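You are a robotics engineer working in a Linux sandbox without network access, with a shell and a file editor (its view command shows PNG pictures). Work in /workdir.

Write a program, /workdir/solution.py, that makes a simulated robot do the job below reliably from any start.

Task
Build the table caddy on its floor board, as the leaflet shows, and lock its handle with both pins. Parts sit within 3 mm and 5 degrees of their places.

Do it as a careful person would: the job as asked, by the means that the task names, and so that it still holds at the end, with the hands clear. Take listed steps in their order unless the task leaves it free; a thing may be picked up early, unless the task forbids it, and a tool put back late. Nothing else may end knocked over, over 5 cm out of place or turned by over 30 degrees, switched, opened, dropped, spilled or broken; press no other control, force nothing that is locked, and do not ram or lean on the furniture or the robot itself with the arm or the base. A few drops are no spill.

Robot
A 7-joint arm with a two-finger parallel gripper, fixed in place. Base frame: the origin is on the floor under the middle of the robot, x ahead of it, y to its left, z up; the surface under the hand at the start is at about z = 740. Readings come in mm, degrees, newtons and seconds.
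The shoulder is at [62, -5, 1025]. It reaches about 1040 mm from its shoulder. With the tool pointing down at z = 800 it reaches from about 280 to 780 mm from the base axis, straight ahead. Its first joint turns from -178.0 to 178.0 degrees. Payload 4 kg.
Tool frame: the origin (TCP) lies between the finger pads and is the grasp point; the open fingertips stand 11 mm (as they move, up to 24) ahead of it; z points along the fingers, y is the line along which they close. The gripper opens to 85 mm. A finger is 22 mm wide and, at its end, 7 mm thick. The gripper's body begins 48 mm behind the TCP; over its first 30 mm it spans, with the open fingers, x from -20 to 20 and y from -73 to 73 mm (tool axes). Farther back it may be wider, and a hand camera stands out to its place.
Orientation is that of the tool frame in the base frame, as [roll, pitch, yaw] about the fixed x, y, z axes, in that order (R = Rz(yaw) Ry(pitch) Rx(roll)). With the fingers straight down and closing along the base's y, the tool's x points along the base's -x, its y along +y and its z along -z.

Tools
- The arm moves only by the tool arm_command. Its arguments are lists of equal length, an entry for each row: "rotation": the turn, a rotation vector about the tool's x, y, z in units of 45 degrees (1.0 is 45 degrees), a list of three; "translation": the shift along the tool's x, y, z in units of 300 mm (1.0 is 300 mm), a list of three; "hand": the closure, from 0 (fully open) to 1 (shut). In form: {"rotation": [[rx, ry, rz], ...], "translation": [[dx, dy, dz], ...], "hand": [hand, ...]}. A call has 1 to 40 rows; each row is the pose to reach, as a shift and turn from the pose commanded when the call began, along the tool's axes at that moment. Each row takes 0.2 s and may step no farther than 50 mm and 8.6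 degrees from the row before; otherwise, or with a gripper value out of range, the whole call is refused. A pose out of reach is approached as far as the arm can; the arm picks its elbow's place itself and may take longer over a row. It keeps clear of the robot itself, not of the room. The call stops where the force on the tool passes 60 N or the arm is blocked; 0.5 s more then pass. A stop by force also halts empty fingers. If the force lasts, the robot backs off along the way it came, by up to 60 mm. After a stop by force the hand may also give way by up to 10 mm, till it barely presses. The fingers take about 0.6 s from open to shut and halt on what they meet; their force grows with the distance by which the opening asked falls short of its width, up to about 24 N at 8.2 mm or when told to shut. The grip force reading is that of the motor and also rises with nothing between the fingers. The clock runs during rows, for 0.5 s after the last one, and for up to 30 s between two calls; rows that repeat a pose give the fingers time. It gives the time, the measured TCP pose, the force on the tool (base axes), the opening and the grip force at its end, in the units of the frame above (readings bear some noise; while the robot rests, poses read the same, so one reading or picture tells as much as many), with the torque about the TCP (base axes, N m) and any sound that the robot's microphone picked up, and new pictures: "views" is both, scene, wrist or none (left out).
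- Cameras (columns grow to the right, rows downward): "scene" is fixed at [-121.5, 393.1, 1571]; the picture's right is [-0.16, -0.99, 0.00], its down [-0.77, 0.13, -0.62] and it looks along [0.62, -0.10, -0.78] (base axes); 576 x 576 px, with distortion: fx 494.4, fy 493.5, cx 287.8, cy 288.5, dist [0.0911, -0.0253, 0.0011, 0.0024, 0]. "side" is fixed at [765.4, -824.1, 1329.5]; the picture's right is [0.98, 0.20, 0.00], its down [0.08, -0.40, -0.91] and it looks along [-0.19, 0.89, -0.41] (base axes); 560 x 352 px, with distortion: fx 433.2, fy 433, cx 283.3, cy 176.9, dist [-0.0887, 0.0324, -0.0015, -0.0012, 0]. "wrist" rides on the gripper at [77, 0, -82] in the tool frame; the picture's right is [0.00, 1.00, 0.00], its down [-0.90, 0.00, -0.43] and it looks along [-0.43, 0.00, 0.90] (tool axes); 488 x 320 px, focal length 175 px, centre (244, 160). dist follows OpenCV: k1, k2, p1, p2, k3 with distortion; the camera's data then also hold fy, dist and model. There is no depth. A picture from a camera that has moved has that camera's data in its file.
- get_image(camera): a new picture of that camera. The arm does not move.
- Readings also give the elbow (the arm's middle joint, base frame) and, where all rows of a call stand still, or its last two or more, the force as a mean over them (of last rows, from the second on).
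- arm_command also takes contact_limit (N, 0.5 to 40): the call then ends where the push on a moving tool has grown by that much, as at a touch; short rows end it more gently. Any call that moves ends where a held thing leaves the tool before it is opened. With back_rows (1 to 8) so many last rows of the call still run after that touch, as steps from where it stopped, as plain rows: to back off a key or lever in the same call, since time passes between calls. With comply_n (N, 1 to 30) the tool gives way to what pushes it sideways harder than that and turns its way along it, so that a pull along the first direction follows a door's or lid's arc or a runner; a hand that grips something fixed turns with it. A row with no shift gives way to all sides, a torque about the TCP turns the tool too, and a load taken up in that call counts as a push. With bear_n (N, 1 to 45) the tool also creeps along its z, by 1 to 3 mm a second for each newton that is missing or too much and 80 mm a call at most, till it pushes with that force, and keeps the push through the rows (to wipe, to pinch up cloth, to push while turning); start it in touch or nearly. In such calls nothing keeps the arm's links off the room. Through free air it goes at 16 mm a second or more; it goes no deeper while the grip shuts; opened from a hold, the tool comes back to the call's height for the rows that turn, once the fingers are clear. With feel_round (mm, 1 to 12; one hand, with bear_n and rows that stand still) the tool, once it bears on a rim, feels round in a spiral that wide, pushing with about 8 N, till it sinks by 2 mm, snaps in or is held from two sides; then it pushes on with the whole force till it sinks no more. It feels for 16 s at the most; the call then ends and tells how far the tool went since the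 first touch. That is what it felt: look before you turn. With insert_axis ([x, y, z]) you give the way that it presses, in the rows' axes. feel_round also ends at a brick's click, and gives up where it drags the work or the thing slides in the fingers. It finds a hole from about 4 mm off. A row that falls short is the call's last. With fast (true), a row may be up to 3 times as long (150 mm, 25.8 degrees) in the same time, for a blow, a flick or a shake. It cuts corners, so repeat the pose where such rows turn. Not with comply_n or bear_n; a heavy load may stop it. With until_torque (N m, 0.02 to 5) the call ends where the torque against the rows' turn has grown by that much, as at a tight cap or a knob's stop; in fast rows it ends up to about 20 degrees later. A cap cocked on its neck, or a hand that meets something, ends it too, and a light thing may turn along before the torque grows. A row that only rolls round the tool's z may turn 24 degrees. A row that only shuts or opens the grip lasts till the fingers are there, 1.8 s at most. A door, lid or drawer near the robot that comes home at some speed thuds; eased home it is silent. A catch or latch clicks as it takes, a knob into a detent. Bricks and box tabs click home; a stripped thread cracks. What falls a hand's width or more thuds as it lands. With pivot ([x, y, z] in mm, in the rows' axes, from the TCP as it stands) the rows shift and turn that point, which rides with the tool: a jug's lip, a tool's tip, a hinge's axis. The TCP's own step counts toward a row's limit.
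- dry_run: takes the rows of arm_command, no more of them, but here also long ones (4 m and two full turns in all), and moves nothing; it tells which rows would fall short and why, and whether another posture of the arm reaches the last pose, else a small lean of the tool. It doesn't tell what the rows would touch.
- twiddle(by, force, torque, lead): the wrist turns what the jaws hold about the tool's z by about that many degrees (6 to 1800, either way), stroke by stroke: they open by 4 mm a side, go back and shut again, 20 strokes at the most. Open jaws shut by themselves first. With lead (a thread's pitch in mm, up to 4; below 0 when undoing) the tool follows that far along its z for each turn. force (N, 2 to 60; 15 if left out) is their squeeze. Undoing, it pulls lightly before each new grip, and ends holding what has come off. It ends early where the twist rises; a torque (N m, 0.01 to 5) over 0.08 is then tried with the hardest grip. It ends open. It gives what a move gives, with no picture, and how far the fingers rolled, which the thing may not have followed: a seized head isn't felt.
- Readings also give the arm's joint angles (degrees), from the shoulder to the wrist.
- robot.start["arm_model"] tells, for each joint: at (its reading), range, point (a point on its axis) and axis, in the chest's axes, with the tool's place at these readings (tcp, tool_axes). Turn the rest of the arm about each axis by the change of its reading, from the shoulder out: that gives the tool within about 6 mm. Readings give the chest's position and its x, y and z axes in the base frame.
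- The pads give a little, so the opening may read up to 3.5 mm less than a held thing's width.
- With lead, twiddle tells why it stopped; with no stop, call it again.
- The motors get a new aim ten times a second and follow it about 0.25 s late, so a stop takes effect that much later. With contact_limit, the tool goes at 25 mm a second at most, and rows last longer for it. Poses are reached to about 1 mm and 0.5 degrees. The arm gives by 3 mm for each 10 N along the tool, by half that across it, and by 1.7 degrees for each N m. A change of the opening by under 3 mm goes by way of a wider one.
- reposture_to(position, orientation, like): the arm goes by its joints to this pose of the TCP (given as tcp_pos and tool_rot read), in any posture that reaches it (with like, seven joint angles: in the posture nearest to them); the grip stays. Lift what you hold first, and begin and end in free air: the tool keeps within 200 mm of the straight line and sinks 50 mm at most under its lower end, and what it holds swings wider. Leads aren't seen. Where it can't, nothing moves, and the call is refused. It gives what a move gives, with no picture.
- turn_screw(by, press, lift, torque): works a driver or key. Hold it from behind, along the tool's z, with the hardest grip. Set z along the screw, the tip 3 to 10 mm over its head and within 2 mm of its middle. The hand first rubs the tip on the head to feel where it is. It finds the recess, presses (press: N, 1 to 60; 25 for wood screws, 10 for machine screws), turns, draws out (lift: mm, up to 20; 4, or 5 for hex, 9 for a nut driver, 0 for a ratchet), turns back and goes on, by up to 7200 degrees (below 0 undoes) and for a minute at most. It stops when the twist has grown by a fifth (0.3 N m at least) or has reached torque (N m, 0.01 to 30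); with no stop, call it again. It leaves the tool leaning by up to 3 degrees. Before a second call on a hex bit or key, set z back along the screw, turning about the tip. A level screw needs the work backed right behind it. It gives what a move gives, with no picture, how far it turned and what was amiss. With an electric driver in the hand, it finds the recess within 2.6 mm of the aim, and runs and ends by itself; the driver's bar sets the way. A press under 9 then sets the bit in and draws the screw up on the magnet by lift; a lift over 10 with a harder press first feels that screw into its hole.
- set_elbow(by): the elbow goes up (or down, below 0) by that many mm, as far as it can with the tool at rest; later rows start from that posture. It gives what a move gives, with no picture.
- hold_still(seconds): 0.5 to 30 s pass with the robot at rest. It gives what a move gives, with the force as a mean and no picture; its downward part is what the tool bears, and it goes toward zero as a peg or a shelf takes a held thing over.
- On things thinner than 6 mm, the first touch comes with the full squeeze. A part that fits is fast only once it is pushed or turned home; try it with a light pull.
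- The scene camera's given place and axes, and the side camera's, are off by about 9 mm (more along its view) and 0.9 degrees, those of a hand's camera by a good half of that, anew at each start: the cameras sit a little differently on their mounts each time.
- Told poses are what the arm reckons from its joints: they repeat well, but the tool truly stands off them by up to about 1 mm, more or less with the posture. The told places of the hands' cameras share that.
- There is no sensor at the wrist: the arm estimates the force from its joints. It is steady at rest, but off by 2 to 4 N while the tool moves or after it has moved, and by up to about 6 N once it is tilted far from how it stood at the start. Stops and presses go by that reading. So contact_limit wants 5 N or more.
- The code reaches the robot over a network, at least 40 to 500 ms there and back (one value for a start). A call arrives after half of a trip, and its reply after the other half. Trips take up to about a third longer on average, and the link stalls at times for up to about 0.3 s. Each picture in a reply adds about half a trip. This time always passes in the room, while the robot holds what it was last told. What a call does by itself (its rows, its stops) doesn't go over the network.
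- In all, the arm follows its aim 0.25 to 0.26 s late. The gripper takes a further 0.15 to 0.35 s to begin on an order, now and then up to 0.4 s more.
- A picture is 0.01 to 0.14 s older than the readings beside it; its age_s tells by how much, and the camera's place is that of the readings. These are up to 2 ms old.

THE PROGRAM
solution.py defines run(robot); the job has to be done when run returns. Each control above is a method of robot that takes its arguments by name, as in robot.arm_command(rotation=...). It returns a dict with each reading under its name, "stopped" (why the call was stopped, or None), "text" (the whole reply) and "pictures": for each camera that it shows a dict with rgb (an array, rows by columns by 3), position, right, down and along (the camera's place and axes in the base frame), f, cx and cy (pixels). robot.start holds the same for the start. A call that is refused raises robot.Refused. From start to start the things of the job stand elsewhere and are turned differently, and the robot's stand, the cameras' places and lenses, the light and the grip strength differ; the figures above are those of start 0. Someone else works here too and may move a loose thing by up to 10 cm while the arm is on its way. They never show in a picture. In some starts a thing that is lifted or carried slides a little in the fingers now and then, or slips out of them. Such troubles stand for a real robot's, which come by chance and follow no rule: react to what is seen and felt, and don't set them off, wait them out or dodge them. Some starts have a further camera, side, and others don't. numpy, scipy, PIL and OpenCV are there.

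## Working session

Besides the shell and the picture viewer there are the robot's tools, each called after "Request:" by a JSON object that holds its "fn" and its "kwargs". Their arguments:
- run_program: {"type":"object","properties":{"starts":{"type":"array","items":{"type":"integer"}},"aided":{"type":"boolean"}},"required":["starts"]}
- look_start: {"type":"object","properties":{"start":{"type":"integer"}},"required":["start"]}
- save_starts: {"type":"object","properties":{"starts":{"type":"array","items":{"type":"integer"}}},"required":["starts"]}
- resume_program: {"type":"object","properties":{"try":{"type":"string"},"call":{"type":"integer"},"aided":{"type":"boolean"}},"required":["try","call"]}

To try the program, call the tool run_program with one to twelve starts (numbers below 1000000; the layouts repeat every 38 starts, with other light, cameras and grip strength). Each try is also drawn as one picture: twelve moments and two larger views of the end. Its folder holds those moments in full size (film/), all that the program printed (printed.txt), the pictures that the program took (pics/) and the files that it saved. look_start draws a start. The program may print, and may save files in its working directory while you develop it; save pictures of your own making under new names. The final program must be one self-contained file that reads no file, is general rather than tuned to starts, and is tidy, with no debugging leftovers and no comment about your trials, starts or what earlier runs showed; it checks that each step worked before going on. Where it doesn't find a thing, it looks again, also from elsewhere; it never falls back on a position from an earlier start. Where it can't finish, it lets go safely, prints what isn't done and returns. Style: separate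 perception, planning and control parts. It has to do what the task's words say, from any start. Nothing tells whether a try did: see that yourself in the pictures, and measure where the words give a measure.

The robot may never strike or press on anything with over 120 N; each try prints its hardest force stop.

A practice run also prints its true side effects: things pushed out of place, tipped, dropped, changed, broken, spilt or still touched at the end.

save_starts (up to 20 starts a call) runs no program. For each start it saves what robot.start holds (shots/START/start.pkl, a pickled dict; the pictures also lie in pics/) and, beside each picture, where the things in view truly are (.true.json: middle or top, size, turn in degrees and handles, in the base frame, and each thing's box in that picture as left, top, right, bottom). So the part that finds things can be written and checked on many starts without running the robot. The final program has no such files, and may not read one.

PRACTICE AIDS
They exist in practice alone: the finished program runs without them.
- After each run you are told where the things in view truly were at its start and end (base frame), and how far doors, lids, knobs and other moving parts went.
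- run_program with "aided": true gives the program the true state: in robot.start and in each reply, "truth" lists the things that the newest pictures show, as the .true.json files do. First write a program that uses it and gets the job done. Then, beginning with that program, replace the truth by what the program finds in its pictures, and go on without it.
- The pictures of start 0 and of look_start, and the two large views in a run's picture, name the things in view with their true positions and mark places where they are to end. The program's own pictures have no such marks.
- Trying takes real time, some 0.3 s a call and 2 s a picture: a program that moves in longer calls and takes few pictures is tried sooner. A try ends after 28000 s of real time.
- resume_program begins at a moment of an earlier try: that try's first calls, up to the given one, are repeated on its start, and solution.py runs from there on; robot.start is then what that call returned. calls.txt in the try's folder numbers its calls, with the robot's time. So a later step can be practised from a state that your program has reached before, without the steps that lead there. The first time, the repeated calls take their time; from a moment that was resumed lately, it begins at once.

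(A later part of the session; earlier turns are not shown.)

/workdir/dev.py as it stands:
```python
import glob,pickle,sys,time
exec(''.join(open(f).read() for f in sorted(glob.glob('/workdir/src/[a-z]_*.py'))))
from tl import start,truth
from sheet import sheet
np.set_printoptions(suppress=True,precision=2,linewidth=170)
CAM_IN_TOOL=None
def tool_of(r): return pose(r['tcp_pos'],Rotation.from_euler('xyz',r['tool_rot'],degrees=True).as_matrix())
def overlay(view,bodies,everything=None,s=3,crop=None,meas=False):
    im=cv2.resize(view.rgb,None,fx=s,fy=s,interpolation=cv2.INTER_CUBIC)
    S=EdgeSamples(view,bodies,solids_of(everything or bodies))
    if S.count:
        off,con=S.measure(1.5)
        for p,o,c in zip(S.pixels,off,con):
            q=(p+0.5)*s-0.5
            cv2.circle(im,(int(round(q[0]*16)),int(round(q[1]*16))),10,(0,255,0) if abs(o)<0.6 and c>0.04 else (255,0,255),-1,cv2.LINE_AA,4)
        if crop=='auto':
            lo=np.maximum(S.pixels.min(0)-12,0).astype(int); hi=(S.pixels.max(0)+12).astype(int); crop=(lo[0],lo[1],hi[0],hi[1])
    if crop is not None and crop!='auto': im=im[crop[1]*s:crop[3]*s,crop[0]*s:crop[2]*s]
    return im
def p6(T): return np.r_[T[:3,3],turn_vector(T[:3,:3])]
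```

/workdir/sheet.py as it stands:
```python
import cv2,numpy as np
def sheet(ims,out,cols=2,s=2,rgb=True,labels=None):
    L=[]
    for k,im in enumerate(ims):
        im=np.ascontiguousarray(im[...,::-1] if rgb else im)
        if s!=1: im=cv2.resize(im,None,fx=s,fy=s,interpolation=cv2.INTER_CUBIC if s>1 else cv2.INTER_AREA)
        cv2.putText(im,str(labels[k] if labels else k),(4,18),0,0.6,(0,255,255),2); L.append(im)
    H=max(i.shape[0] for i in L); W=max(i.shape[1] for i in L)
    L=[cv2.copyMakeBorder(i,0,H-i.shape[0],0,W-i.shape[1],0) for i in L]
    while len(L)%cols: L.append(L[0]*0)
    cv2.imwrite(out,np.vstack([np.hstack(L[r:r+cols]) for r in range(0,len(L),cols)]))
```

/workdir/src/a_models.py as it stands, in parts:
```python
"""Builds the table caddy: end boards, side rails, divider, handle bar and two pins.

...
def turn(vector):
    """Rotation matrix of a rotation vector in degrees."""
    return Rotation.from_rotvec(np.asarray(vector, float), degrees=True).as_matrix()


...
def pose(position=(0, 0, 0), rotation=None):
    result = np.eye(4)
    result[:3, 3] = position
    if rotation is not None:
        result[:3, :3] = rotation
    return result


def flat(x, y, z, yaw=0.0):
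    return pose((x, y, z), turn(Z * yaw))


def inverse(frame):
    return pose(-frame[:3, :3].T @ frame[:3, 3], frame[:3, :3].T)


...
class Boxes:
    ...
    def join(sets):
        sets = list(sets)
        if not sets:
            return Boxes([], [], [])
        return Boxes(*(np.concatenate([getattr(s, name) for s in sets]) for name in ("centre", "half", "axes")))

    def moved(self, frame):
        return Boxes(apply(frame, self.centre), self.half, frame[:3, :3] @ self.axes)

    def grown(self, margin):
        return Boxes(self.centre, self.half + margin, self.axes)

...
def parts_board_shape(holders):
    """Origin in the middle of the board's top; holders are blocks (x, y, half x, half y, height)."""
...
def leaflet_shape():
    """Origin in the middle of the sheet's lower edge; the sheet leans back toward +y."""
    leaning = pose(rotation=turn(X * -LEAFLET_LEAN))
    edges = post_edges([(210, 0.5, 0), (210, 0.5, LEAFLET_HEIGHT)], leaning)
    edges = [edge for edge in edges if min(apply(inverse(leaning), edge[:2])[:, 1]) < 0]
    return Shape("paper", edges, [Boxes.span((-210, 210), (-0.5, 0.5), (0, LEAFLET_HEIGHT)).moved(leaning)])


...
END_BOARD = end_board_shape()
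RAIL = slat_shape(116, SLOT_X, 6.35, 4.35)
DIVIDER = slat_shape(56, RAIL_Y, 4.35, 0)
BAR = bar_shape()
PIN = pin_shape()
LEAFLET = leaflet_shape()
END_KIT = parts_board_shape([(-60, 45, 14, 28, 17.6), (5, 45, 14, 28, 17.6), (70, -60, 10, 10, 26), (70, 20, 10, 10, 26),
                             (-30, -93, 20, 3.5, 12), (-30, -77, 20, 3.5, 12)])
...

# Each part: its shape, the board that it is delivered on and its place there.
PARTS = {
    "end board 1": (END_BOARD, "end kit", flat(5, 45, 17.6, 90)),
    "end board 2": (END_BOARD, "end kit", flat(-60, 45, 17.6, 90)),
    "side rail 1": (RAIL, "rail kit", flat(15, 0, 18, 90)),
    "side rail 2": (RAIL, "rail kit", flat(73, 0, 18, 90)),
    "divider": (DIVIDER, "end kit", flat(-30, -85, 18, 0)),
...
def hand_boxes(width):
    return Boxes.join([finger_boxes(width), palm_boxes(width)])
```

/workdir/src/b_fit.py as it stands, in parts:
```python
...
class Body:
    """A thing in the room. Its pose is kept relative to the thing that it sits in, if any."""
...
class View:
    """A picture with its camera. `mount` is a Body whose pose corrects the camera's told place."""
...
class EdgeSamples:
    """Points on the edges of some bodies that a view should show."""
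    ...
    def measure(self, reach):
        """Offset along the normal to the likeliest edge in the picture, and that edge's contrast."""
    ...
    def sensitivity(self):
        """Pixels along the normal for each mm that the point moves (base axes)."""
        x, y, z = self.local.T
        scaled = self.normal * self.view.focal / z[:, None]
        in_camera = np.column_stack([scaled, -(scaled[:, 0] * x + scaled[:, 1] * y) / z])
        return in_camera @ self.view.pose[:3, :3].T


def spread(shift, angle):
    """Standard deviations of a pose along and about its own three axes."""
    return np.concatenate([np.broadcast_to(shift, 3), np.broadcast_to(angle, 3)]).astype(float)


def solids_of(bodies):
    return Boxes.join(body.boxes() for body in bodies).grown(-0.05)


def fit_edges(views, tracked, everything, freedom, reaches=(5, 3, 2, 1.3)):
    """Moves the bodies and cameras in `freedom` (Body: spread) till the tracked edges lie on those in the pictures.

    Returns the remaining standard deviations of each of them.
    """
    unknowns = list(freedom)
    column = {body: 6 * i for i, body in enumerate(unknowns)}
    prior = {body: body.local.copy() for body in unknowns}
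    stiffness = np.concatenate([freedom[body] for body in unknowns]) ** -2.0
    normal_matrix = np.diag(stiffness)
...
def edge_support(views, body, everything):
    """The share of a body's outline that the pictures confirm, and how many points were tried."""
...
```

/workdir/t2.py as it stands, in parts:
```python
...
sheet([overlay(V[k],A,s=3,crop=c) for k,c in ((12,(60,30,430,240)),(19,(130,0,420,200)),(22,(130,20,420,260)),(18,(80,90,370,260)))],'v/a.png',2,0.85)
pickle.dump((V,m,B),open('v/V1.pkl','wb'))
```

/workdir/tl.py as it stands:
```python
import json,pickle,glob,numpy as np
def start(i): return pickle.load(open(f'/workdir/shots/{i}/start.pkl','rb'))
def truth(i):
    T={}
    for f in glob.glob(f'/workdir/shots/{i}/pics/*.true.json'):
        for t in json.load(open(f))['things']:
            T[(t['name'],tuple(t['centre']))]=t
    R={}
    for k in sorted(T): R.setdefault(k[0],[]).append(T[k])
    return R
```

View /workdir/v/a.png

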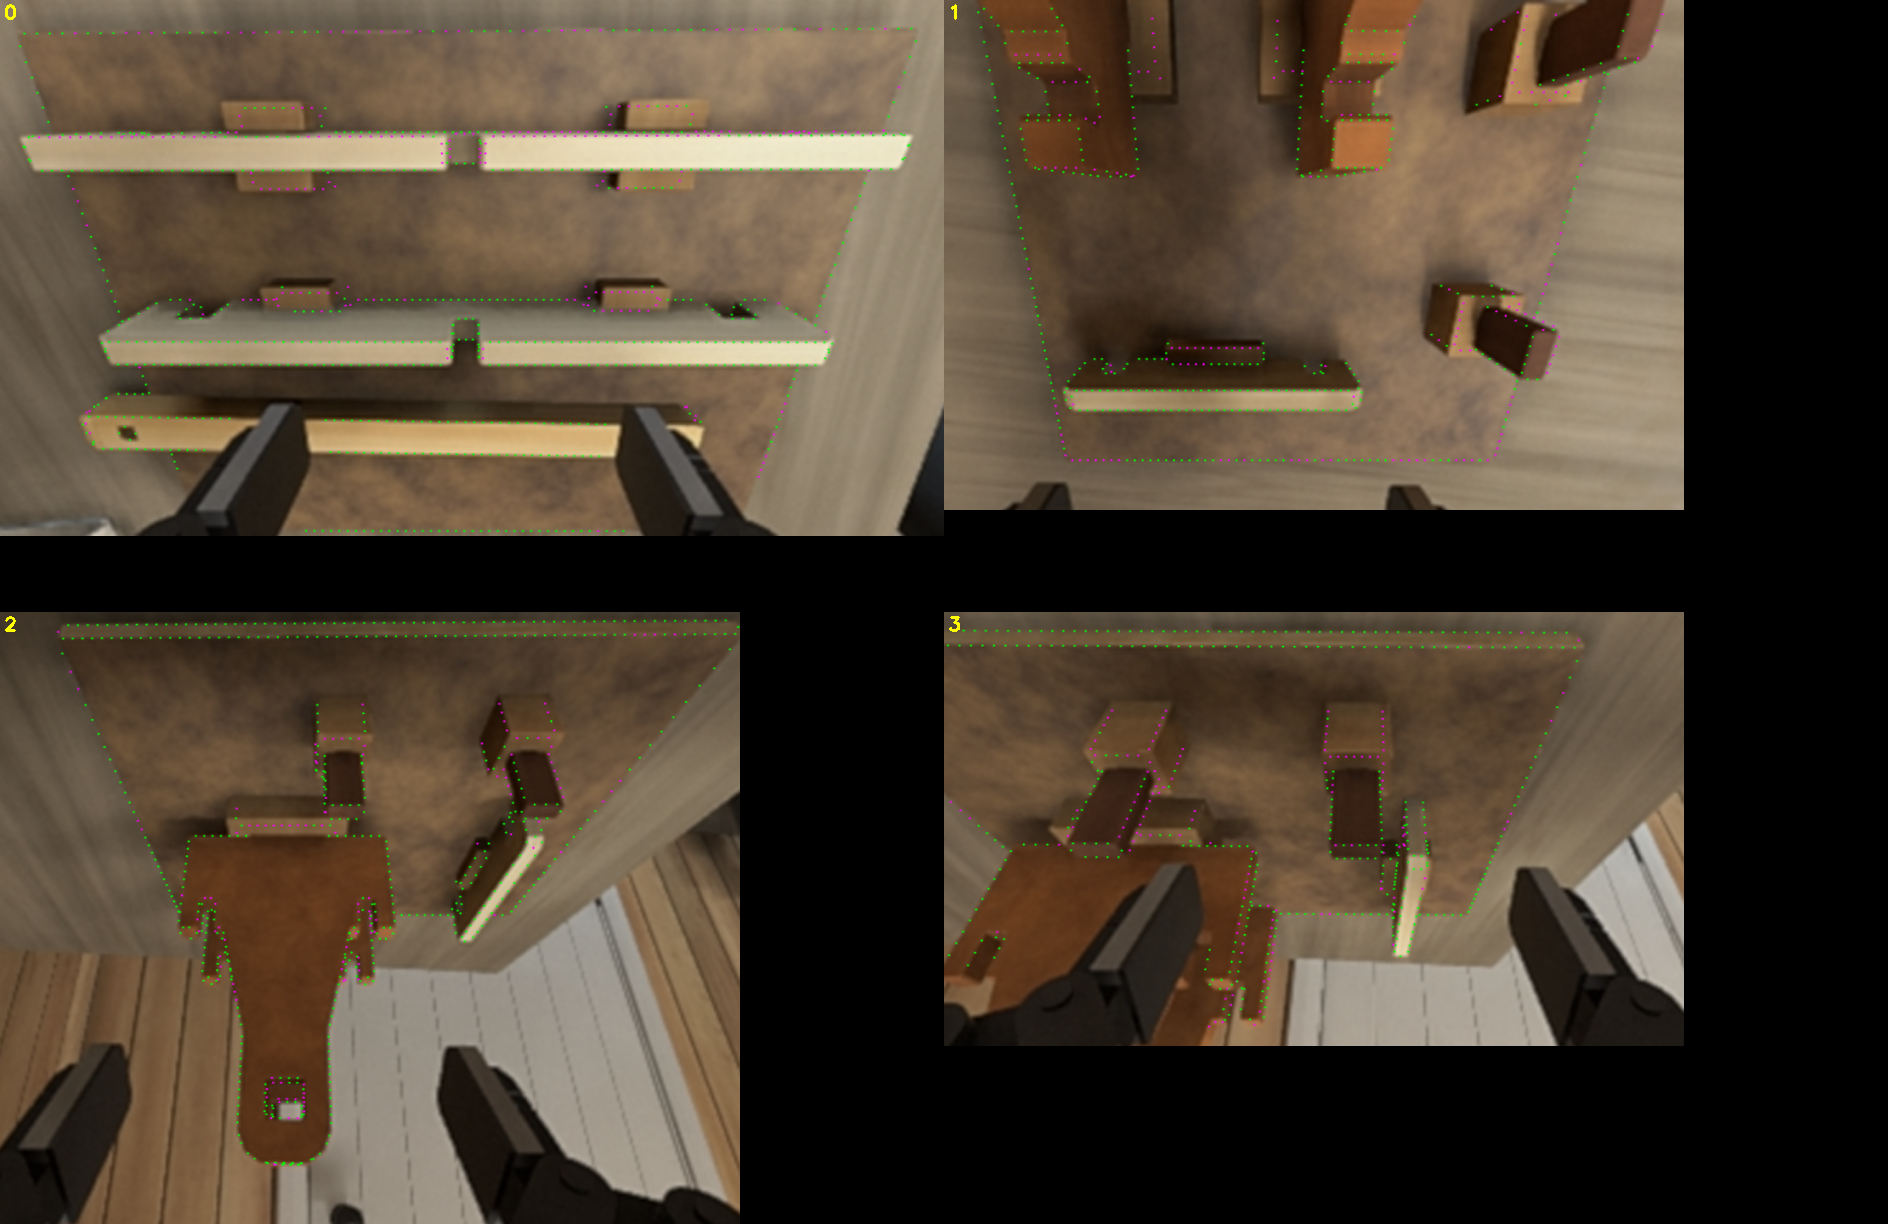

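```bash
cd /workdir; python3 - <<'E'
s=open('src/a_models.py').read()
a=s.index('END_KIT = '); b=s.index('# Each part')
s=s[:a]+'''END_KIT = parts_board_shape([(-60, 45, 16.5, 31, 17.6), (5, 45, 16.5, 31, 17.6), (70, -60, 12, 12, 26),
                             (70, 20, 12, 12, 26), (-30, -93.5, 20, 4, 12), (-30, -76.5, 20, 4, 12)])
RAIL_KIT = parts_board_shape([(x + side * 8.5, y, 4, 12, 12) for x in (15, 73) for y in (-60, 60) for side in (-1, 1)])

'''+s[b:]
open('src/a_models.py','w').write(s)
E
cat > t3.py <<'E'
from dev import *
def faces(views,bodies,A,sym=(0,1),reach=2):
    keys={}; rows=[]
    for v in views:
        S=EdgeSamples(v,bodies,solids_of(A))
        if not S.count: continue
        off,con=S.measure(reach); pull=S.sensitivity()
        for i in range(S.count):
            if con[i]<0.06 or S.crowding[i]<3: continue
            b=bodies[S.owner[i]]; e=b.shape.edges[S.edge[i]%1000]; N=e[2:]; D=np.linalg.pinv(N); g=pull[i]@b.pose[:3,:3]@D
            ks=[]
            for n in N:
                n2=n.copy(); n2[list(sym)]=np.abs(n2[list(sym)])
                ks.append(keys.setdefault((tuple((n2.round(2)+0).tolist()),round(float(n@e[0]),1)),len(keys)))
            rows.append((ks,g,off[i]))
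    J=np.zeros((len(rows),len(keys))); r=np.array([x[2] for x in rows])
    for i,(ks,g,_) in enumerate(rows): J[i,ks[0]]+=g[0]; J[i,ks[1]]+=g[1]
    x=np.zeros(len(keys))
    for it in range(6):
        w=1/(1+((r-J@x)/(1.0 if it<2 else 0.4))**2)**2; H=J.T@(J*w[:,None])+np.eye(len(keys))*0.3; x=np.linalg.solve(H,J.T@(w*r))
    sd=np.sqrt(np.diag(np.linalg.inv(H)))*0.5
    print(bodies[0].name,'; '.join(f'{k[0]}:{k[1]}->{k[1]+x[i]:.2f}' for k,i in sorted(keys.items()) if sd[i]<0.2))
V,m,B=pickle.load(open('v/V1.pkl','rb'))
B['end kit'].shape=END_KIT; B['rail kit'].shape=RAIL_KIT
A=list(B.values())
faces(V[2:11],[B['floor']],A); faces(V[11:],[B['bar']],A,(0,1,2)); faces(V[11:],[B['end board 1'],B['end board 2']],A); faces(V[11:],[B['side rail 1'],B['side rail 2']],A)
faces(V[11:],[B['end kit']],A,(),3); faces(V[11:],[B['rail kit']],A,(1,),3)
L={l['tag']:l for l in pickle.load(open('runs/004_start24/log.pkl','rb'))}
FL=pose(rotation=turn(X*180))
for tag,sh,z in (('end board',END_BOARD,143),('locking pin',PIN,38),('side rail',RAIL,24),('short divider',DIVIDER,25),('handle bar',BAR,18)):
    l=L[tag+' face']; T=tool_of(l); v=View('s',l['pictures']['scene'],Body('m',None,flat(2.7,0,0)),hand_boxes(l['width']).grown(1).moved(T))
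    b=Body(tag,sh,T@pose((0,0,z),turn(Y*(-3 if sh is BAR else 0)))@FL)
    fit_edges([v],[b],[b],{b:spread(5,2)},(12,8,5,3,2,1.3)); print(p6(inverse(T@FL)@b.pose),edge_support([v],b,[b])); faces([v],[b],[b])
# leaflet
import dev
for lean in (20,24,28,32,36,40):
    dev.LEAFLET_LEAN=lean; dev.LEAFLET_HEIGHT=265/np.cos(np.radians(lean)); sh=leaflet_shape()
    b=Body('l',sh,flat(683,514,740,-45)@flat(0,-96,0))
    fit_edges(V[:3],[b],[b],{b:spread((10,10,0.3),(5,0.05,2))},(15,12,8,5,3,2,1.3)); print(lean,p6(flat(0,0,0,45)@flat(-683,-514,0)@b.pose),edge_support(V[:3],b,[b]))
E
python3 t3.py
```

```text
floor (0.0, 0.0, 1.0):0.0->-0.04; (0.0, 1.0, 0.0):-20.3->-20.17; (0.0, 1.0, 0.0):56.0->55.82; (1.0, 0.0, 0.0):-101.3->-101.17; (1.0, 0.0, 0.0):88.7->88.99; (1.0, 0.0, 0.0):120.0->120.02
bar (0.0, 0.0, 1.0):8.0->7.88; (0.0, 1.0, 0.0):-3.3->-3.03; (0.0, 1.0, 0.0):8.0->8.24; (0.53, 0.0, 0.85):70.9->70.65; (0.53, 0.85, 0.0):70.9->70.77; (1.0, 0.0, 0.0):-109.3->-109.11; (1.0, 0.0, 0.0):102.7->102.70
end board 1 (0.0, 0.0, -1.0):-153.5->-154.13; (0.0, 0.0, -1.0):0.0->-0.13; (0.0, 0.0, 1.0):60.0->59.87; (0.0, 0.0, 1.0):171.0->171.00; (0.0, 1.0, 0.0):6.0->5.92; (0.58, 0.0, 0.81):145.0->145.06; (0.69, 0.0, 0.72):68.7->68.70; (0.94, 0.0, 0.35):74.2->74.19; (0.97, 0.0, 0.23):45.9->45.67; (1.0, 0.0, 0.0):-46.4->-46.73; (1.0, 0.0, 0.0):20.0->19.75; (1.0, 0.0, 0.0):37.6->37.71; (1.0, 0.0, 0.0):56.0->55.89
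side rail 1 (0.0, 0.0, -1.0):0.0->-0.04; (0.0, 0.0, -1.0):18.0->17.70; (0.0, 0.0, 1.0):18.0->17.86; (0.0, 1.0, 0.0):4.0->4.12; (0.71, 0.0, 0.71):91.9->91.99; (1.0, 0.0, 0.0):-4.3->-4.56; (1.0, 0.0, 0.0):88.7->88.74; (1.0, 0.0, 0.0):116.0->115.94
end kit (-1.0, 0.0, 0.0):-58.0->-58.58; (-1.0, 0.0, 0.0):105.0->105.27; (0.0, -1.0, 0.0):-8.0->-7.41; (0.0, -1.0, 0.0):72.0->72.70; (0.0, -1.0, 0.0):80.5->80.71; (0.0, -1.0, 0.0):135.0->135.66; (0.0, 0.0, -1.0):9.0->8.87; (0.0, 0.0, 1.0):0.0->-0.26; (0.0, 0.0, 1.0):26.0->25.69; (0.0, 1.0, 0.0):-72.5->-72.73; (0.0, 1.0, 0.0):-48.0->-49.59; (0.0, 1.0, 0.0):32.0->30.59; (0.0, 1.0, 0.0):135.0->134.50; (1.0, 0.0, 0.0):82.0->81.93; (1.0, 0.0, 0.0):105.0->105.03
rail kit (-1.0, 0.0, 0.0):-77.5->-77.17; (-1.0, 0.0, 0.0):-60.5->-60.94; (-1.0, 0.0, 0.0):-19.5->-20.18; (-1.0, 0.0, 0.0):-2.5->-2.57; (-1.0, 0.0, 0.0):105.0->105.00; (0.0, 0.0, -1.0):9.0->8.62; (0.0, 0.0, 1.0):0.0->-0.22; (0.0, 0.0, 1.0):12.0->11.45; (0.0, 1.0, 0.0):-48.0->-48.20; (0.0, 1.0, 0.0):72.0->72.09; (0.0, 1.0, 0.0):135.0->134.99; (1.0, 0.0, 0.0):27.5->28.08; (1.0, 0.0, 0.0):85.5->86.23; (1.0, 0.0, 0.0):105.0->105.12
[   0.74    4.72 -140.65    1.05   -0.38   -0.49] (np.float64(0.9908348194067029), np.int64(345))
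end board (0.0, 0.0, -1.0):0.0->-0.12; (0.0, 0.0, 1.0):42.0->41.96; (0.69, 0.0, 0.72):10.8->10.59; (0.69, 0.0, 0.72):68.7->68.65; (0.97, 0.0, 0.23):45.9->45.79; (1.0, 0.0, 0.0):-46.4->-46.50; (1.0, 0.0, 0.0):20.0->20.01; (1.0, 0.0, 0.0):37.6->37.52; (1.0, 0.0, 0.0):56.0->56.05
[ -0.1    1.74 -38.17   1.91  -0.18  -1.38] (np.float64(0.9906542056074766), np.int64(107))
locking pin (0.0, 0.0, -1.0):0.0->0.01; (0.0, 0.0, -1.0):24.0->24.05; (0.93, 0.0, -0.37):10.8->10.66; (1.0, 0.0, 0.0):3.0->3.00; (1.0, 0.0, 0.0):7.9->7.92
[  2.39   3.19 -24.46  -0.31  -0.3   -0.78] (np.float64(0.983038588533184), np.int64(307))
side rail (0.0, 0.0, -1.0):0.0->-0.01; (0.0, 0.0, -1.0):18.0->17.99; (0.0, 0.0, 1.0):18.0->17.93; (0.0, 1.0, 0.0):4.0->3.78; (0.71, 0.0, -0.71):-59.8->-59.94; (0.71, 0.0, -0.71):74.6->74.64; (0.71, 0.0, 0.71):91.9->91.97; (1.0, 0.0, 0.0):-101.3->-101.45; (1.0, 0.0, 0.0):88.7->88.72; (1.0, 0.0, 0.0):116.0->115.99
[ -0.95   2.74 -25.38  -0.78  -0.95  -0.67] (np.float64(0.9299724755338078), np.int64(281))
short divider (0.0, 0.0, -1.0):0.0->-0.07; (0.0, 0.0, -1.0):18.0->18.00; (0.0, 0.0, 1.0):18.0->17.89; (0.0, 1.0, 0.0):4.0->3.93; (0.71, 0.0, -0.71):-20.9->-20.87; (0.71, 0.0, -0.71):38.5->38.51; (0.71, 0.0, 0.71):49.5->49.53; (1.0, 0.0, 0.0):-46.4->-46.48; (1.0, 0.0, 0.0):37.6->37.55; (1.0, 0.0, 0.0):56.0->55.96
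[  0.08   2.99 -16.72   0.25   3.2   -1.68] (np.float64(0.9290322580645162), np.int64(155))
handle bar (0.0, 0.0, -1.0):8.0->7.84; (0.0, 0.0, 1.0):8.0->7.96
20 [ -0.94 -93.93 740.03  -8.59   0.01   0.07] (np.float64(0.7435688262290143), np.int64(376))
24 [ -0.73 -93.97 740.1   -4.09   0.01   0.07] (np.float64(0.7233819709253059), np.int64(378))
28 [ -0.57 -93.97 740.12   0.22  -0.02   0.05] (np.float64(0.7330527330832507), np.int64(378))
32 [ -0.96 -93.94 740.05   3.33   0.01   0.06] (np.float64(0.756689208984375), np.int64(375))
36 [ -0.98 -93.94 740.05   7.32   0.01   0.06] (np.float64(0.7547856295172544), np.int64(374))
40 [ -0.98 -93.94 740.06  11.34   0.01   0.05] (np.float64(0.7559720679434805), np.int64(371))
```

```bash
cd /workdir && ls -la . src runs && cat src/a_models.py
```

```text
.:
total 64
drwxr-xr-x  8 agent agent 4096 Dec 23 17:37 .
drwxr-xr-x 22 root  root  4096 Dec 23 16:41 ..
-rw-r--r--  1 agent agent 1124 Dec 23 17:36 dev.py
drwxr-xr-x  2 agent agent 4096 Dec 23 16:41 pics
-rw-r--r--  1 agent agent 1119 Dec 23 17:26 rect.py
drwxr-xr-x  5 agent agent 4096 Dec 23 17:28 runs
-rw-r--r--  1 agent agent  644 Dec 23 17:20 sheet.py
drwxr-xr-x 40 agent agent 4096 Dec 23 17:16 shots
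-rw-r--r--  1 agent agent 2744 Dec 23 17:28 solution.py
drwxr-xr-x  2 agent agent 4096 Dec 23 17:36 src
drwxr-xr-x  3 agent agent 4096 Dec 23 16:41 start0
-rw-r--r--  1 agent agent 1419 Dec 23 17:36 t1.py
-rw-r--r--  1 agent agent 1272 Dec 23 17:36 t2.py
-rw-r--r--  1 agent agent 2527 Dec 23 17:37 t3.py
-rw-r--r--  1 agent agent  376 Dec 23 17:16 tl.py
drwxr-xr-x  2 agent agent 4096 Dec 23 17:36 v

runs:
total 20
drwxr-xr-x 5 agent agent 4096 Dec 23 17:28 .
drwxr-xr-x 8 agent agent 4096 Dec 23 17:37 ..
drwxr-xr-x 4 agent agent 4096 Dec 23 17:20 003_start0
drwxr-xr-x 4 agent agent 4096 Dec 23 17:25 004_start24
drwxr-xr-x 4 agent agent 4096 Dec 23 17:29 005_start2

src:
total 40
drwxr-xr-x 2 agent agent  4096 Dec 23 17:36 .
drwxr-xr-x 8 agent agent  4096 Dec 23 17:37 ..
-rw-r--r-- 1 agent agent 16633 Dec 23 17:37 a_models.py
-rw-r--r-- 1 agent agent 12067 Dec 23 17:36 b_fit.py
"""Builds the table caddy: end boards, side rails, divider, handle bar and two pins.

Sections: geometry, models of the parts and of the hand, perception, planning, control, the job.
Lengths are in mm and angles in degrees; a pose is a 4 x 4 matrix in the robot's base frame.
"""
import itertools

import cv2
import numpy as np
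from scipy.spatial import cKDTree
from scipy.spatial.transform import Rotation

# ======================================================================================
# Geometry
# ======================================================================================

X, Y, Z = np.eye(3)


def turn(vector):
    """Rotation matrix of a rotation vector in degrees."""
    return Rotation.from_rotvec(np.asarray(vector, float), degrees=True).as_matrix()


def turn_vector(matrix):
    return Rotation.from_matrix(matrix).as_rotvec(degrees=True)


def pose(position=(0, 0, 0), rotation=None):
    result = np.eye(4)
    result[:3, 3] = position
    if rotation is not None:
        result[:3, :3] = rotation
    return result


def flat(x, y, z, yaw=0.0):
    return pose((x, y, z), turn(Z * yaw))


def inverse(frame):
    return pose(-frame[:3, :3].T @ frame[:3, 3], frame[:3, :3].T)


def apply(frame, points):
    return np.asarray(points, float) @ frame[:3, :3].T + frame[:3, 3]


def shifted(frame, offset):
    return pose(frame[:3, 3] + offset, frame[:3, :3])


def unit(vector):
    return vector / np.maximum(np.linalg.norm(vector, axis=-1, keepdims=True), 1e-9)


def bearing(vector):
    return np.degrees(np.arctan2(vector[1], vector[0]))


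def wrap(angle):
    return (angle + 180.0) % 360.0 - 180.0


def gap(first, second):
    """Distance and angle between two poses."""
    return (np.linalg.norm(first[:3, 3] - second[:3, 3]),
            np.linalg.norm(turn_vector(first[:3, :3].T @ second[:3, :3])))


class Boxes:
    """A set of oriented boxes, for lines of sight and for clearances."""

    def __init__(self, centre, half, axes):
        self.centre = np.reshape(centre, (-1, 3)).astype(float)
        self.half = np.reshape(half, (-1, 3)).astype(float)
        self.axes = np.reshape(axes, (-1, 3, 3)).astype(float)

    @staticmethod
    def span(x, y, z):
        limits = np.sort(np.array([x, y, z], float))
        return Boxes(limits.mean(1), (limits[:, 1] - limits[:, 0]) / 2, np.eye(3))

    @staticmethod
    def beam(start, end, side, half_side, half_other, overhang=0.0):
        """A box from one point to another, with one of its cross axes along `side`."""
        start, end = np.asarray(start, float), np.asarray(end, float)
        along = unit(end - start)
        other = unit(np.cross(along, side))
        axes = np.column_stack([np.cross(other, along), other, along])
        return Boxes((start + end) / 2, (half_side, half_other, np.linalg.norm(end - start) / 2 + overhang), axes)

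    @staticmethod
    def join(sets):
        sets = list(sets)
        if not sets:
            return Boxes([], [], [])
        return Boxes(*(np.concatenate([getattr(s, name) for s in sets]) for name in ("centre", "half", "axes")))

    def moved(self, frame):
        return Boxes(apply(frame, self.centre), self.half, frame[:3, :3] @ self.axes)

    def grown(self, margin):
        return Boxes(self.centre, self.half + margin, self.axes)

    def corners(self):
        signs = np.array(list(itertools.product((-1, 1), repeat=3)))
        return (self.centre[:, None] + np.einsum("bij,bkj->bki", self.axes, signs * self.half[:, None])).reshape(-1, 3)

    def distance_to(self, points):
        """Signed distance of each point to the nearest box (negative inside)."""
        excess = np.abs(np.einsum("pbi,bij->pbj", points[:, None] - self.centre, self.axes)) - self.half
        return (np.linalg.norm(np.maximum(excess, 0), axis=2) + np.minimum(excess.max(2), 0)).min(1)

    def hide(self, eye, points):
        """For each point, whether a box lies between it and the eye."""
        hidden = np.zeros(len(points), bool)
        rays = points - eye
        length = np.linalg.norm(rays, axis=1)
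        offset = self.centre - eye
        along = offset @ (rays / length[:, None]).T
        radius = np.linalg.norm(self.half, axis=1)[:, None]
        near = ((offset ** 2).sum(1)[:, None] - along ** 2 < radius ** 2) & (along - radius < length)
        box, ray = np.nonzero(near)
        origin = np.einsum("bi,bij->bj", -offset, self.axes)[box]
        step = np.einsum("ni,nij->nj", rays[ray], self.axes[box])
        step[np.abs(step) < 1e-9] = 1e-9
        first, second = (-self.half[box] - origin) / step, (self.half[box] - origin) / step
        enter, leave = np.minimum(first, second).max(1), np.maximum(first, second).min(1)
        hidden[ray[(enter < leave) & (enter < 1) & (leave > 0)]] = True
        return hidden

    def clearance(self, other, enough=40.0):
        """A lower bound of the distance between two sets (separating axes), capped at `enough`."""
        offset = other.centre - self.centre[:, None]
        reach = np.linalg.norm(self.half, axis=1)[:, None] + np.linalg.norm(other.half, axis=1)
        i, j = np.nonzero(np.linalg.norm(offset, axis=2) - reach < enough)
        if len(i) == 0:
            return enough
        a, b = self.axes[i].transpose(0, 2, 1), other.axes[j].transpose(0, 2, 1)
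        crossed = np.cross(a[:, :, None], b[:, None]).reshape(-1, 9, 3)
        size = np.linalg.norm(crossed, axis=2, keepdims=True)
        axes = np.concatenate([a, b, np.where(size > 0.05, crossed / np.maximum(size, 0.05), a[:, :1])], axis=1)
        apart = (np.abs(axes @ offset[i, j][..., None]) - np.abs(axes @ self.axes[i]) @ self.half[i][..., None]
                 - np.abs(axes @ other.axes[j]) @ other.half[j][..., None])
        return min(enough, apart.max(1).min())


# ======================================================================================
# Models
# ======================================================================================

TABLE_Z = 740.0
SLOT_X = 95.0          # end boards from the middle of the floor
RAIL_Y = 42.0          # side rails from the middle of the floor
RAIL_Z = 42.0          # middle of rails and divider above the floor
HOLE_Z = 145.0         # the handle's axis above the floor
END_TOP = 171.0
TENON = 15.4
PIN_X = 106.0          # pin holes from the middle of the handle bar
PIN_SHANK = 24.0
PIN_HEAD = 32.0


class Shape:
    """A rigid thing: its edges (two ends, two face normals), its solid boxes and its wood."""

    def __init__(self, wood, edges, boxes, twins=()):
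        self.wood = wood
        self.edges = np.array(edges, float).reshape(-1, 4, 3)
        self.boxes = Boxes.join(boxes)
        self.twins = [np.eye(4)] + [pose(rotation=turn(axis * 180)) for axis in twins]
        self.corners = self.boxes.corners()
        self.low, self.high = self.corners.min(0), self.corners.max(0)
        self.middle = (self.low + self.high) / 2


def prism_edges(outline, half, frame=np.eye(4)):
    """Edges of an x-z outline (anticlockwise; clockwise for a hole) drawn out along y."""
    points = np.array([(x, 0.0, z) for x, z in outline])
    following = np.roll(points, -1, axis=0)
    normals = unit(np.cross(Y, following - points))
    edges = []
    for i, (a, b, normal) in enumerate(zip(points, following, normals)):
        edges += [(a + side * half * Y, b + side * half * Y, normal, side * Y) for side in (-1, 1)]
        if normal @ normals[i - 1] < 0.9:
            edges.append((a - half * Y, a + half * Y, normal, normals[i - 1]))
    return [(*apply(frame, edge[:2]), *(np.array(edge[2:]) @ frame[:3, :3].T)) for edge in edges]


def post_edges(rings, frame=np.eye(4)):
    """Edges of a stack of rectangles (half x, half y, z), lowest first."""
    signs = np.array([(1, -1), (1, 1), (-1, 1), (-1, -1)])
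    points = np.array([[(sx * hx, sy * hy, z) for sx, sy in signs] for hx, hy, z in rings], float)
    sides = unit(np.cross(np.roll(points, -1, axis=1)[:-1] - points[:-1], points[1:] - points[:-1]))
    faces = np.concatenate([np.tile(-Z, (1, 4, 1)), sides, np.tile(Z, (1, 4, 1))])
    edges = []
    for level, i in itertools.product(range(len(rings)), range(4)):
        edges.append((points[level, i], points[level, (i + 1) % 4], faces[level, i], faces[level + 1, i]))
        if level:
            edges.append((points[level - 1, i], points[level, i], faces[level, i], faces[level, i - 1]))
    return [(*apply(frame, edge[:2]), *(np.array(edge[2:]) @ frame[:3, :3].T)) for edge in edges]


def mirrored(right_half):
    return list(right_half) + [(-x, z) for x, z in reversed(right_half)]


def opening(x, z, half_x, half_z):
    return [(x - half_x, z - half_z), (x - half_x, z + half_z), (x + half_x, z + half_z), (x + half_x, z - half_z)]


def both_sides(x, y, z):
    return [Boxes.span(np.multiply(x, side), y, z) for side in (-1, 1)]


def floor_shape():
    """Origin in the middle of the top face; x is the long way."""
    lying = pose((0, 0, -8), turn(X * 90))
    edges = prism_edges(mirrored([(120, -56), (120, 56)]), 8, lying)
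    for side in (-1, 1):
        rim = prism_edges(opening(side * SLOT_X, 0, 6.3, 20.3), 8, lying)
        edges += [edge for edge in rim if min(edge[0][2], edge[1][2]) > -1]
    z = (-16, 0)
    boxes = [Boxes.span((-88.7, 88.7), (-56, 56), z), Boxes.span((-120, 120), (20.3, 56), z),
             Boxes.span((-120, 120), (-56, -20.3), z), *both_sides((101.3, 120), (-56, 56), z)]
    return Shape("orange", edges, boxes, [Z])


def end_board_shape():
    """Origin in the middle of the shoulder line above the tenon; y is the thickness."""
    outline = mirrored([(20, -TENON), (20, 0), (56, 0), (56, 60), (47.4, 60), (46.35, 59), (46.35, 42), (37.65, 42),
                        (37.65, 59), (36.6, 60), (33, 60), (20, 115), (20, 158), (17, 166), (10, END_TOP)])
    edges = [edge for edge in prism_edges(outline, 6) if max(edge[0][2], edge[1][2]) > -0.1
             and min(edge[0][2], edge[1][2]) > -0.1]
    edges += post_edges([(19, 4.5, -TENON), (20, 6, 1.8 - TENON), (20, 6, 0)])[:-8]
    edges += [(np.array([sx * 20, sy * 6, 1.8 - TENON]), np.array([sx * 20, sy * 6, 0]), sx * X, sy * Y)
              for sx in (-1, 1) for sy in (-1, 1)]
    edges += prism_edges(opening(0, HOLE_Z, 8.5, 8.5), 6)
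    y = (-6, 6)
    boxes = [Boxes.span((-20, 20), y, (1.8 - TENON, HOLE_Z - 8.5)), Boxes.span((-19, 19), (-4.5, 4.5), (-TENON, 0)),
             Boxes.span((-56, 56), y, (0, 42)), Boxes.span((-37.6, 37.6), y, (42, 59.6)),
             Boxes.span((-16.5, 16.5), y, (HOLE_Z + 8.5, 166)), Boxes.span((-10, 10), y, (166, END_TOP)),
             *both_sides((46.4, 56), y, (42, 59.8)), *both_sides((8.5, 20), y, (HOLE_Z - 8.5, 158.5))]
    boxes += [Boxes.beam((side * 26.2, 0, 58.4), (side * 13.2, 0, 113.4), Y, 6, 7) for side in (-1, 1)]
    return Shape("orange", edges, boxes, [Z])


def slat_shape(half_length, notch_x, notch_half, top_notch):
    """A side rail or the divider. Origin in its middle; y is the thickness; the two notches face down."""
    inner, outer = notch_x - notch_half, notch_x + notch_half
    half = [(inner - 1.2, -18), (inner, -16.8), (inner, 0), (outer, 0), (outer, -16.8), (outer + 1.2, -18),
            (half_length, -18), (half_length, 14), (half_length - 4, 18)]
    if top_notch:
        half += [(top_notch + 1.2, 18), (top_notch, 16.8), (top_notch, 0)]
    y = (-4, 4)
    boxes = [Boxes.span((-inner, inner), y, (-18, 0)), *both_sides((outer, half_length), y, (-18, 14)),
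             *both_sides((top_notch + 0.6 if top_notch else 0, half_length - 3.8), y, (0, 18))]
    return Shape("pale", prism_edges(mirrored(half), 4), boxes, [Z])


def bar_shape():
    """Origin in its middle; x is the long way and the pin holes run along z."""
    edges = post_edges([(5.5, 5.5, -125), (8, 8, -121), (8, 8, 121), (5.5, 5.5, 125)], pose(rotation=turn(Y * 90)))
    for side in (-1, 1):
        rim = prism_edges(opening(side * PIN_X, 0, 3.3, 3.3), 8, pose(rotation=turn(X * 90)))
        edges += [edge for edge in rim if abs(edge[0][2] - edge[1][2]) < 1]
    boxes = [Boxes.span((-121, 121), (-8, 8), (-8, 8)), Boxes.span((-125, 125), (-5.5, 5.5), (-5.5, 5.5))]
    return Shape("yellow", edges, boxes, [X, Y, Z])


def pin_shape():
    """Origin under the head; y is the thickness."""
    edges = post_edges([(7.9, 3.9, 0), (7.9, 3.9, PIN_HEAD)])
    edges += [edge for edge in post_edges([(2, 2, -PIN_SHANK), (3, 3, 2.5 - PIN_SHANK), (3, 3, 0)])
              if min(edge[0][2], edge[1][2]) < -1]
    boxes = [Boxes.span((-7.9, 7.9), (-3.9, 3.9), (0, PIN_HEAD)), Boxes.span((-3, 3), (-3, 3), (2.5 - PIN_SHANK, 0)),
             Boxes.span((-2, 2), (-2, 2), (-PIN_SHANK, 0))]
    return Shape("dark", edges, boxes, [Z])


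def parts_board_shape(holders):
    """Origin in the middle of the board's top; holders are blocks (x, y, half x, half y, height)."""
    edges = post_edges([(105, 135, -9), (105, 135, 0)])
    boxes = [Boxes.span((-105, 105), (-135, 135), (-9, 0))]
    for x, y, half_x, half_y, height in holders:
        edges += post_edges([(half_x, half_y, 0), (half_x, half_y, height)], pose((x, y, 0)))[4:]
        boxes.append(Boxes.span((x - half_x, x + half_x), (y - half_y, y + half_y), (0, height)))
    return Shape("board", edges, boxes)


def leaflet_shape():
    """Origin in the middle of the sheet's lower edge; the sheet leans back toward +y."""
    leaning = pose(rotation=turn(X * -LEAFLET_LEAN))
    edges = post_edges([(210, 0.5, 0), (210, 0.5, LEAFLET_HEIGHT)], leaning)
    edges = [edge for edge in edges if min(apply(inverse(leaning), edge[:2])[:, 1]) < 0]
    return Shape("paper", edges, [Boxes.span((-210, 210), (-0.5, 0.5), (0, LEAFLET_HEIGHT)).moved(leaning)])


LEAFLET_LEAN = 27.0
LEAFLET_HEIGHT = 297.0
FLOOR = floor_shape()
END_BOARD = end_board_shape()
RAIL = slat_shape(116, SLOT_X, 6.35, 4.35)
DIVIDER = slat_shape(56, RAIL_Y, 4.35, 0)
BAR = bar_shape()
PIN = pin_shape()
LEAFLET = leaflet_shape()
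END_KIT = parts_board_shape([(-60, 45, 16.5, 31, 17.6), (5, 45, 16.5, 31, 17.6), (70, -60, 12, 12, 26),
                             (70, 20, 12, 12, 26), (-30, -93.5, 20, 4, 12), (-30, -76.5, 20, 4, 12)])
RAIL_KIT = parts_board_shape([(x + side * 8.5, y, 4, 12, 12) for x in (15, 73) for y in (-60, 60) for side in (-1, 1)])

# Each part: its shape, the board that it is delivered on and its place there.
PARTS = {
    "end board 1": (END_BOARD, "end kit", flat(5, 45, 17.6, 90)),
    "end board 2": (END_BOARD, "end kit", flat(-60, 45, 17.6, 90)),
    "side rail 1": (RAIL, "rail kit", flat(15, 0, 18, 90)),
    "side rail 2": (RAIL, "rail kit", flat(73, 0, 18, 90)),
    "divider": (DIVIDER, "end kit", flat(-30, -85, 18, 0)),
    "pin 1": (PIN, "end kit", flat(70, -60, 26, 90)),
    "pin 2": (PIN, "end kit", flat(70, 20, 26, 90)),
}

FULL_OPENING = 85.0


def fingertip(width):
    """How far the fingertips stand ahead of the TCP at this opening."""
    return np.sqrt(57.15 ** 2 - (width / 2 - 5.7) ** 2) - 32.9


def finger_boxes(width):
    """The two pads with their backs, in the tool frame."""
    tip, inner = fingertip(width), width / 2
    boxes = []
    for side in (-1, 1):
        y = side * np.array([inner, inner + 6.5])
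        boxes += [Boxes.span((-11, 11), y, (tip - 37.5, tip - 2.5)), Boxes.span((-8.5, 8.5), y, (tip - 3, tip)),
                  Boxes.span((-7.5, 7.5), side * np.array([inner + 6.5, inner + 13.5]), (tip - 45, tip - 6))]
    return Boxes.join(boxes)


def palm_boxes(width):
    """The finger links, the gripper's body, its cameras and the wrist, in the tool frame."""
    tip, inner, share = fingertip(width), width / 2, width / FULL_OPENING
    boxes = [Boxes.span((-20, 20), (-24, 24), (-70, -48.5)), Boxes.span((-20, 20), (-43, 43), (-102, -64)),
             Boxes.span((-56, -34), (-18, 18), (-122, -83)), Boxes.span((35, 82), (-46, 46), (-170, -136)),
             Boxes((84, 0, -97), (13, 14, 13), turn(Y * -25.4)), Boxes.beam((35, 0, -122), (72, 0, -107), Y, 8, 5)]
    for yaw in (0, 45):
        boxes += [Boxes((0, 0, -150), (36, 36, 50), turn(Z * yaw)), Boxes((0, 0, -280), (43, 43, 80), turn(Z * yaw))]
    for side in (-1, 1):
        joint, heel = (0, side * (inner + 7), tip - 43), (0, side * (inner + 25), tip - 50)
        knuckle = (0, side * (56 + 22 * share - 15 * share ** 2), -65 - 23 * share)
        boxes += [Boxes.beam((0, side * 12.7, -76), joint, X, 18, 6, 4), Boxes.beam(joint, heel, X, 14, 6, 3),
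                  Boxes.beam(heel, knuckle, X, 14, 6.5, 6), Boxes.beam((0, side * 31, -84), knuckle, X, 8, 9)]
    return Boxes.join(boxes)


def hand_boxes(width):
    return Boxes.join([finger_boxes(width), palm_boxes(width)])
```

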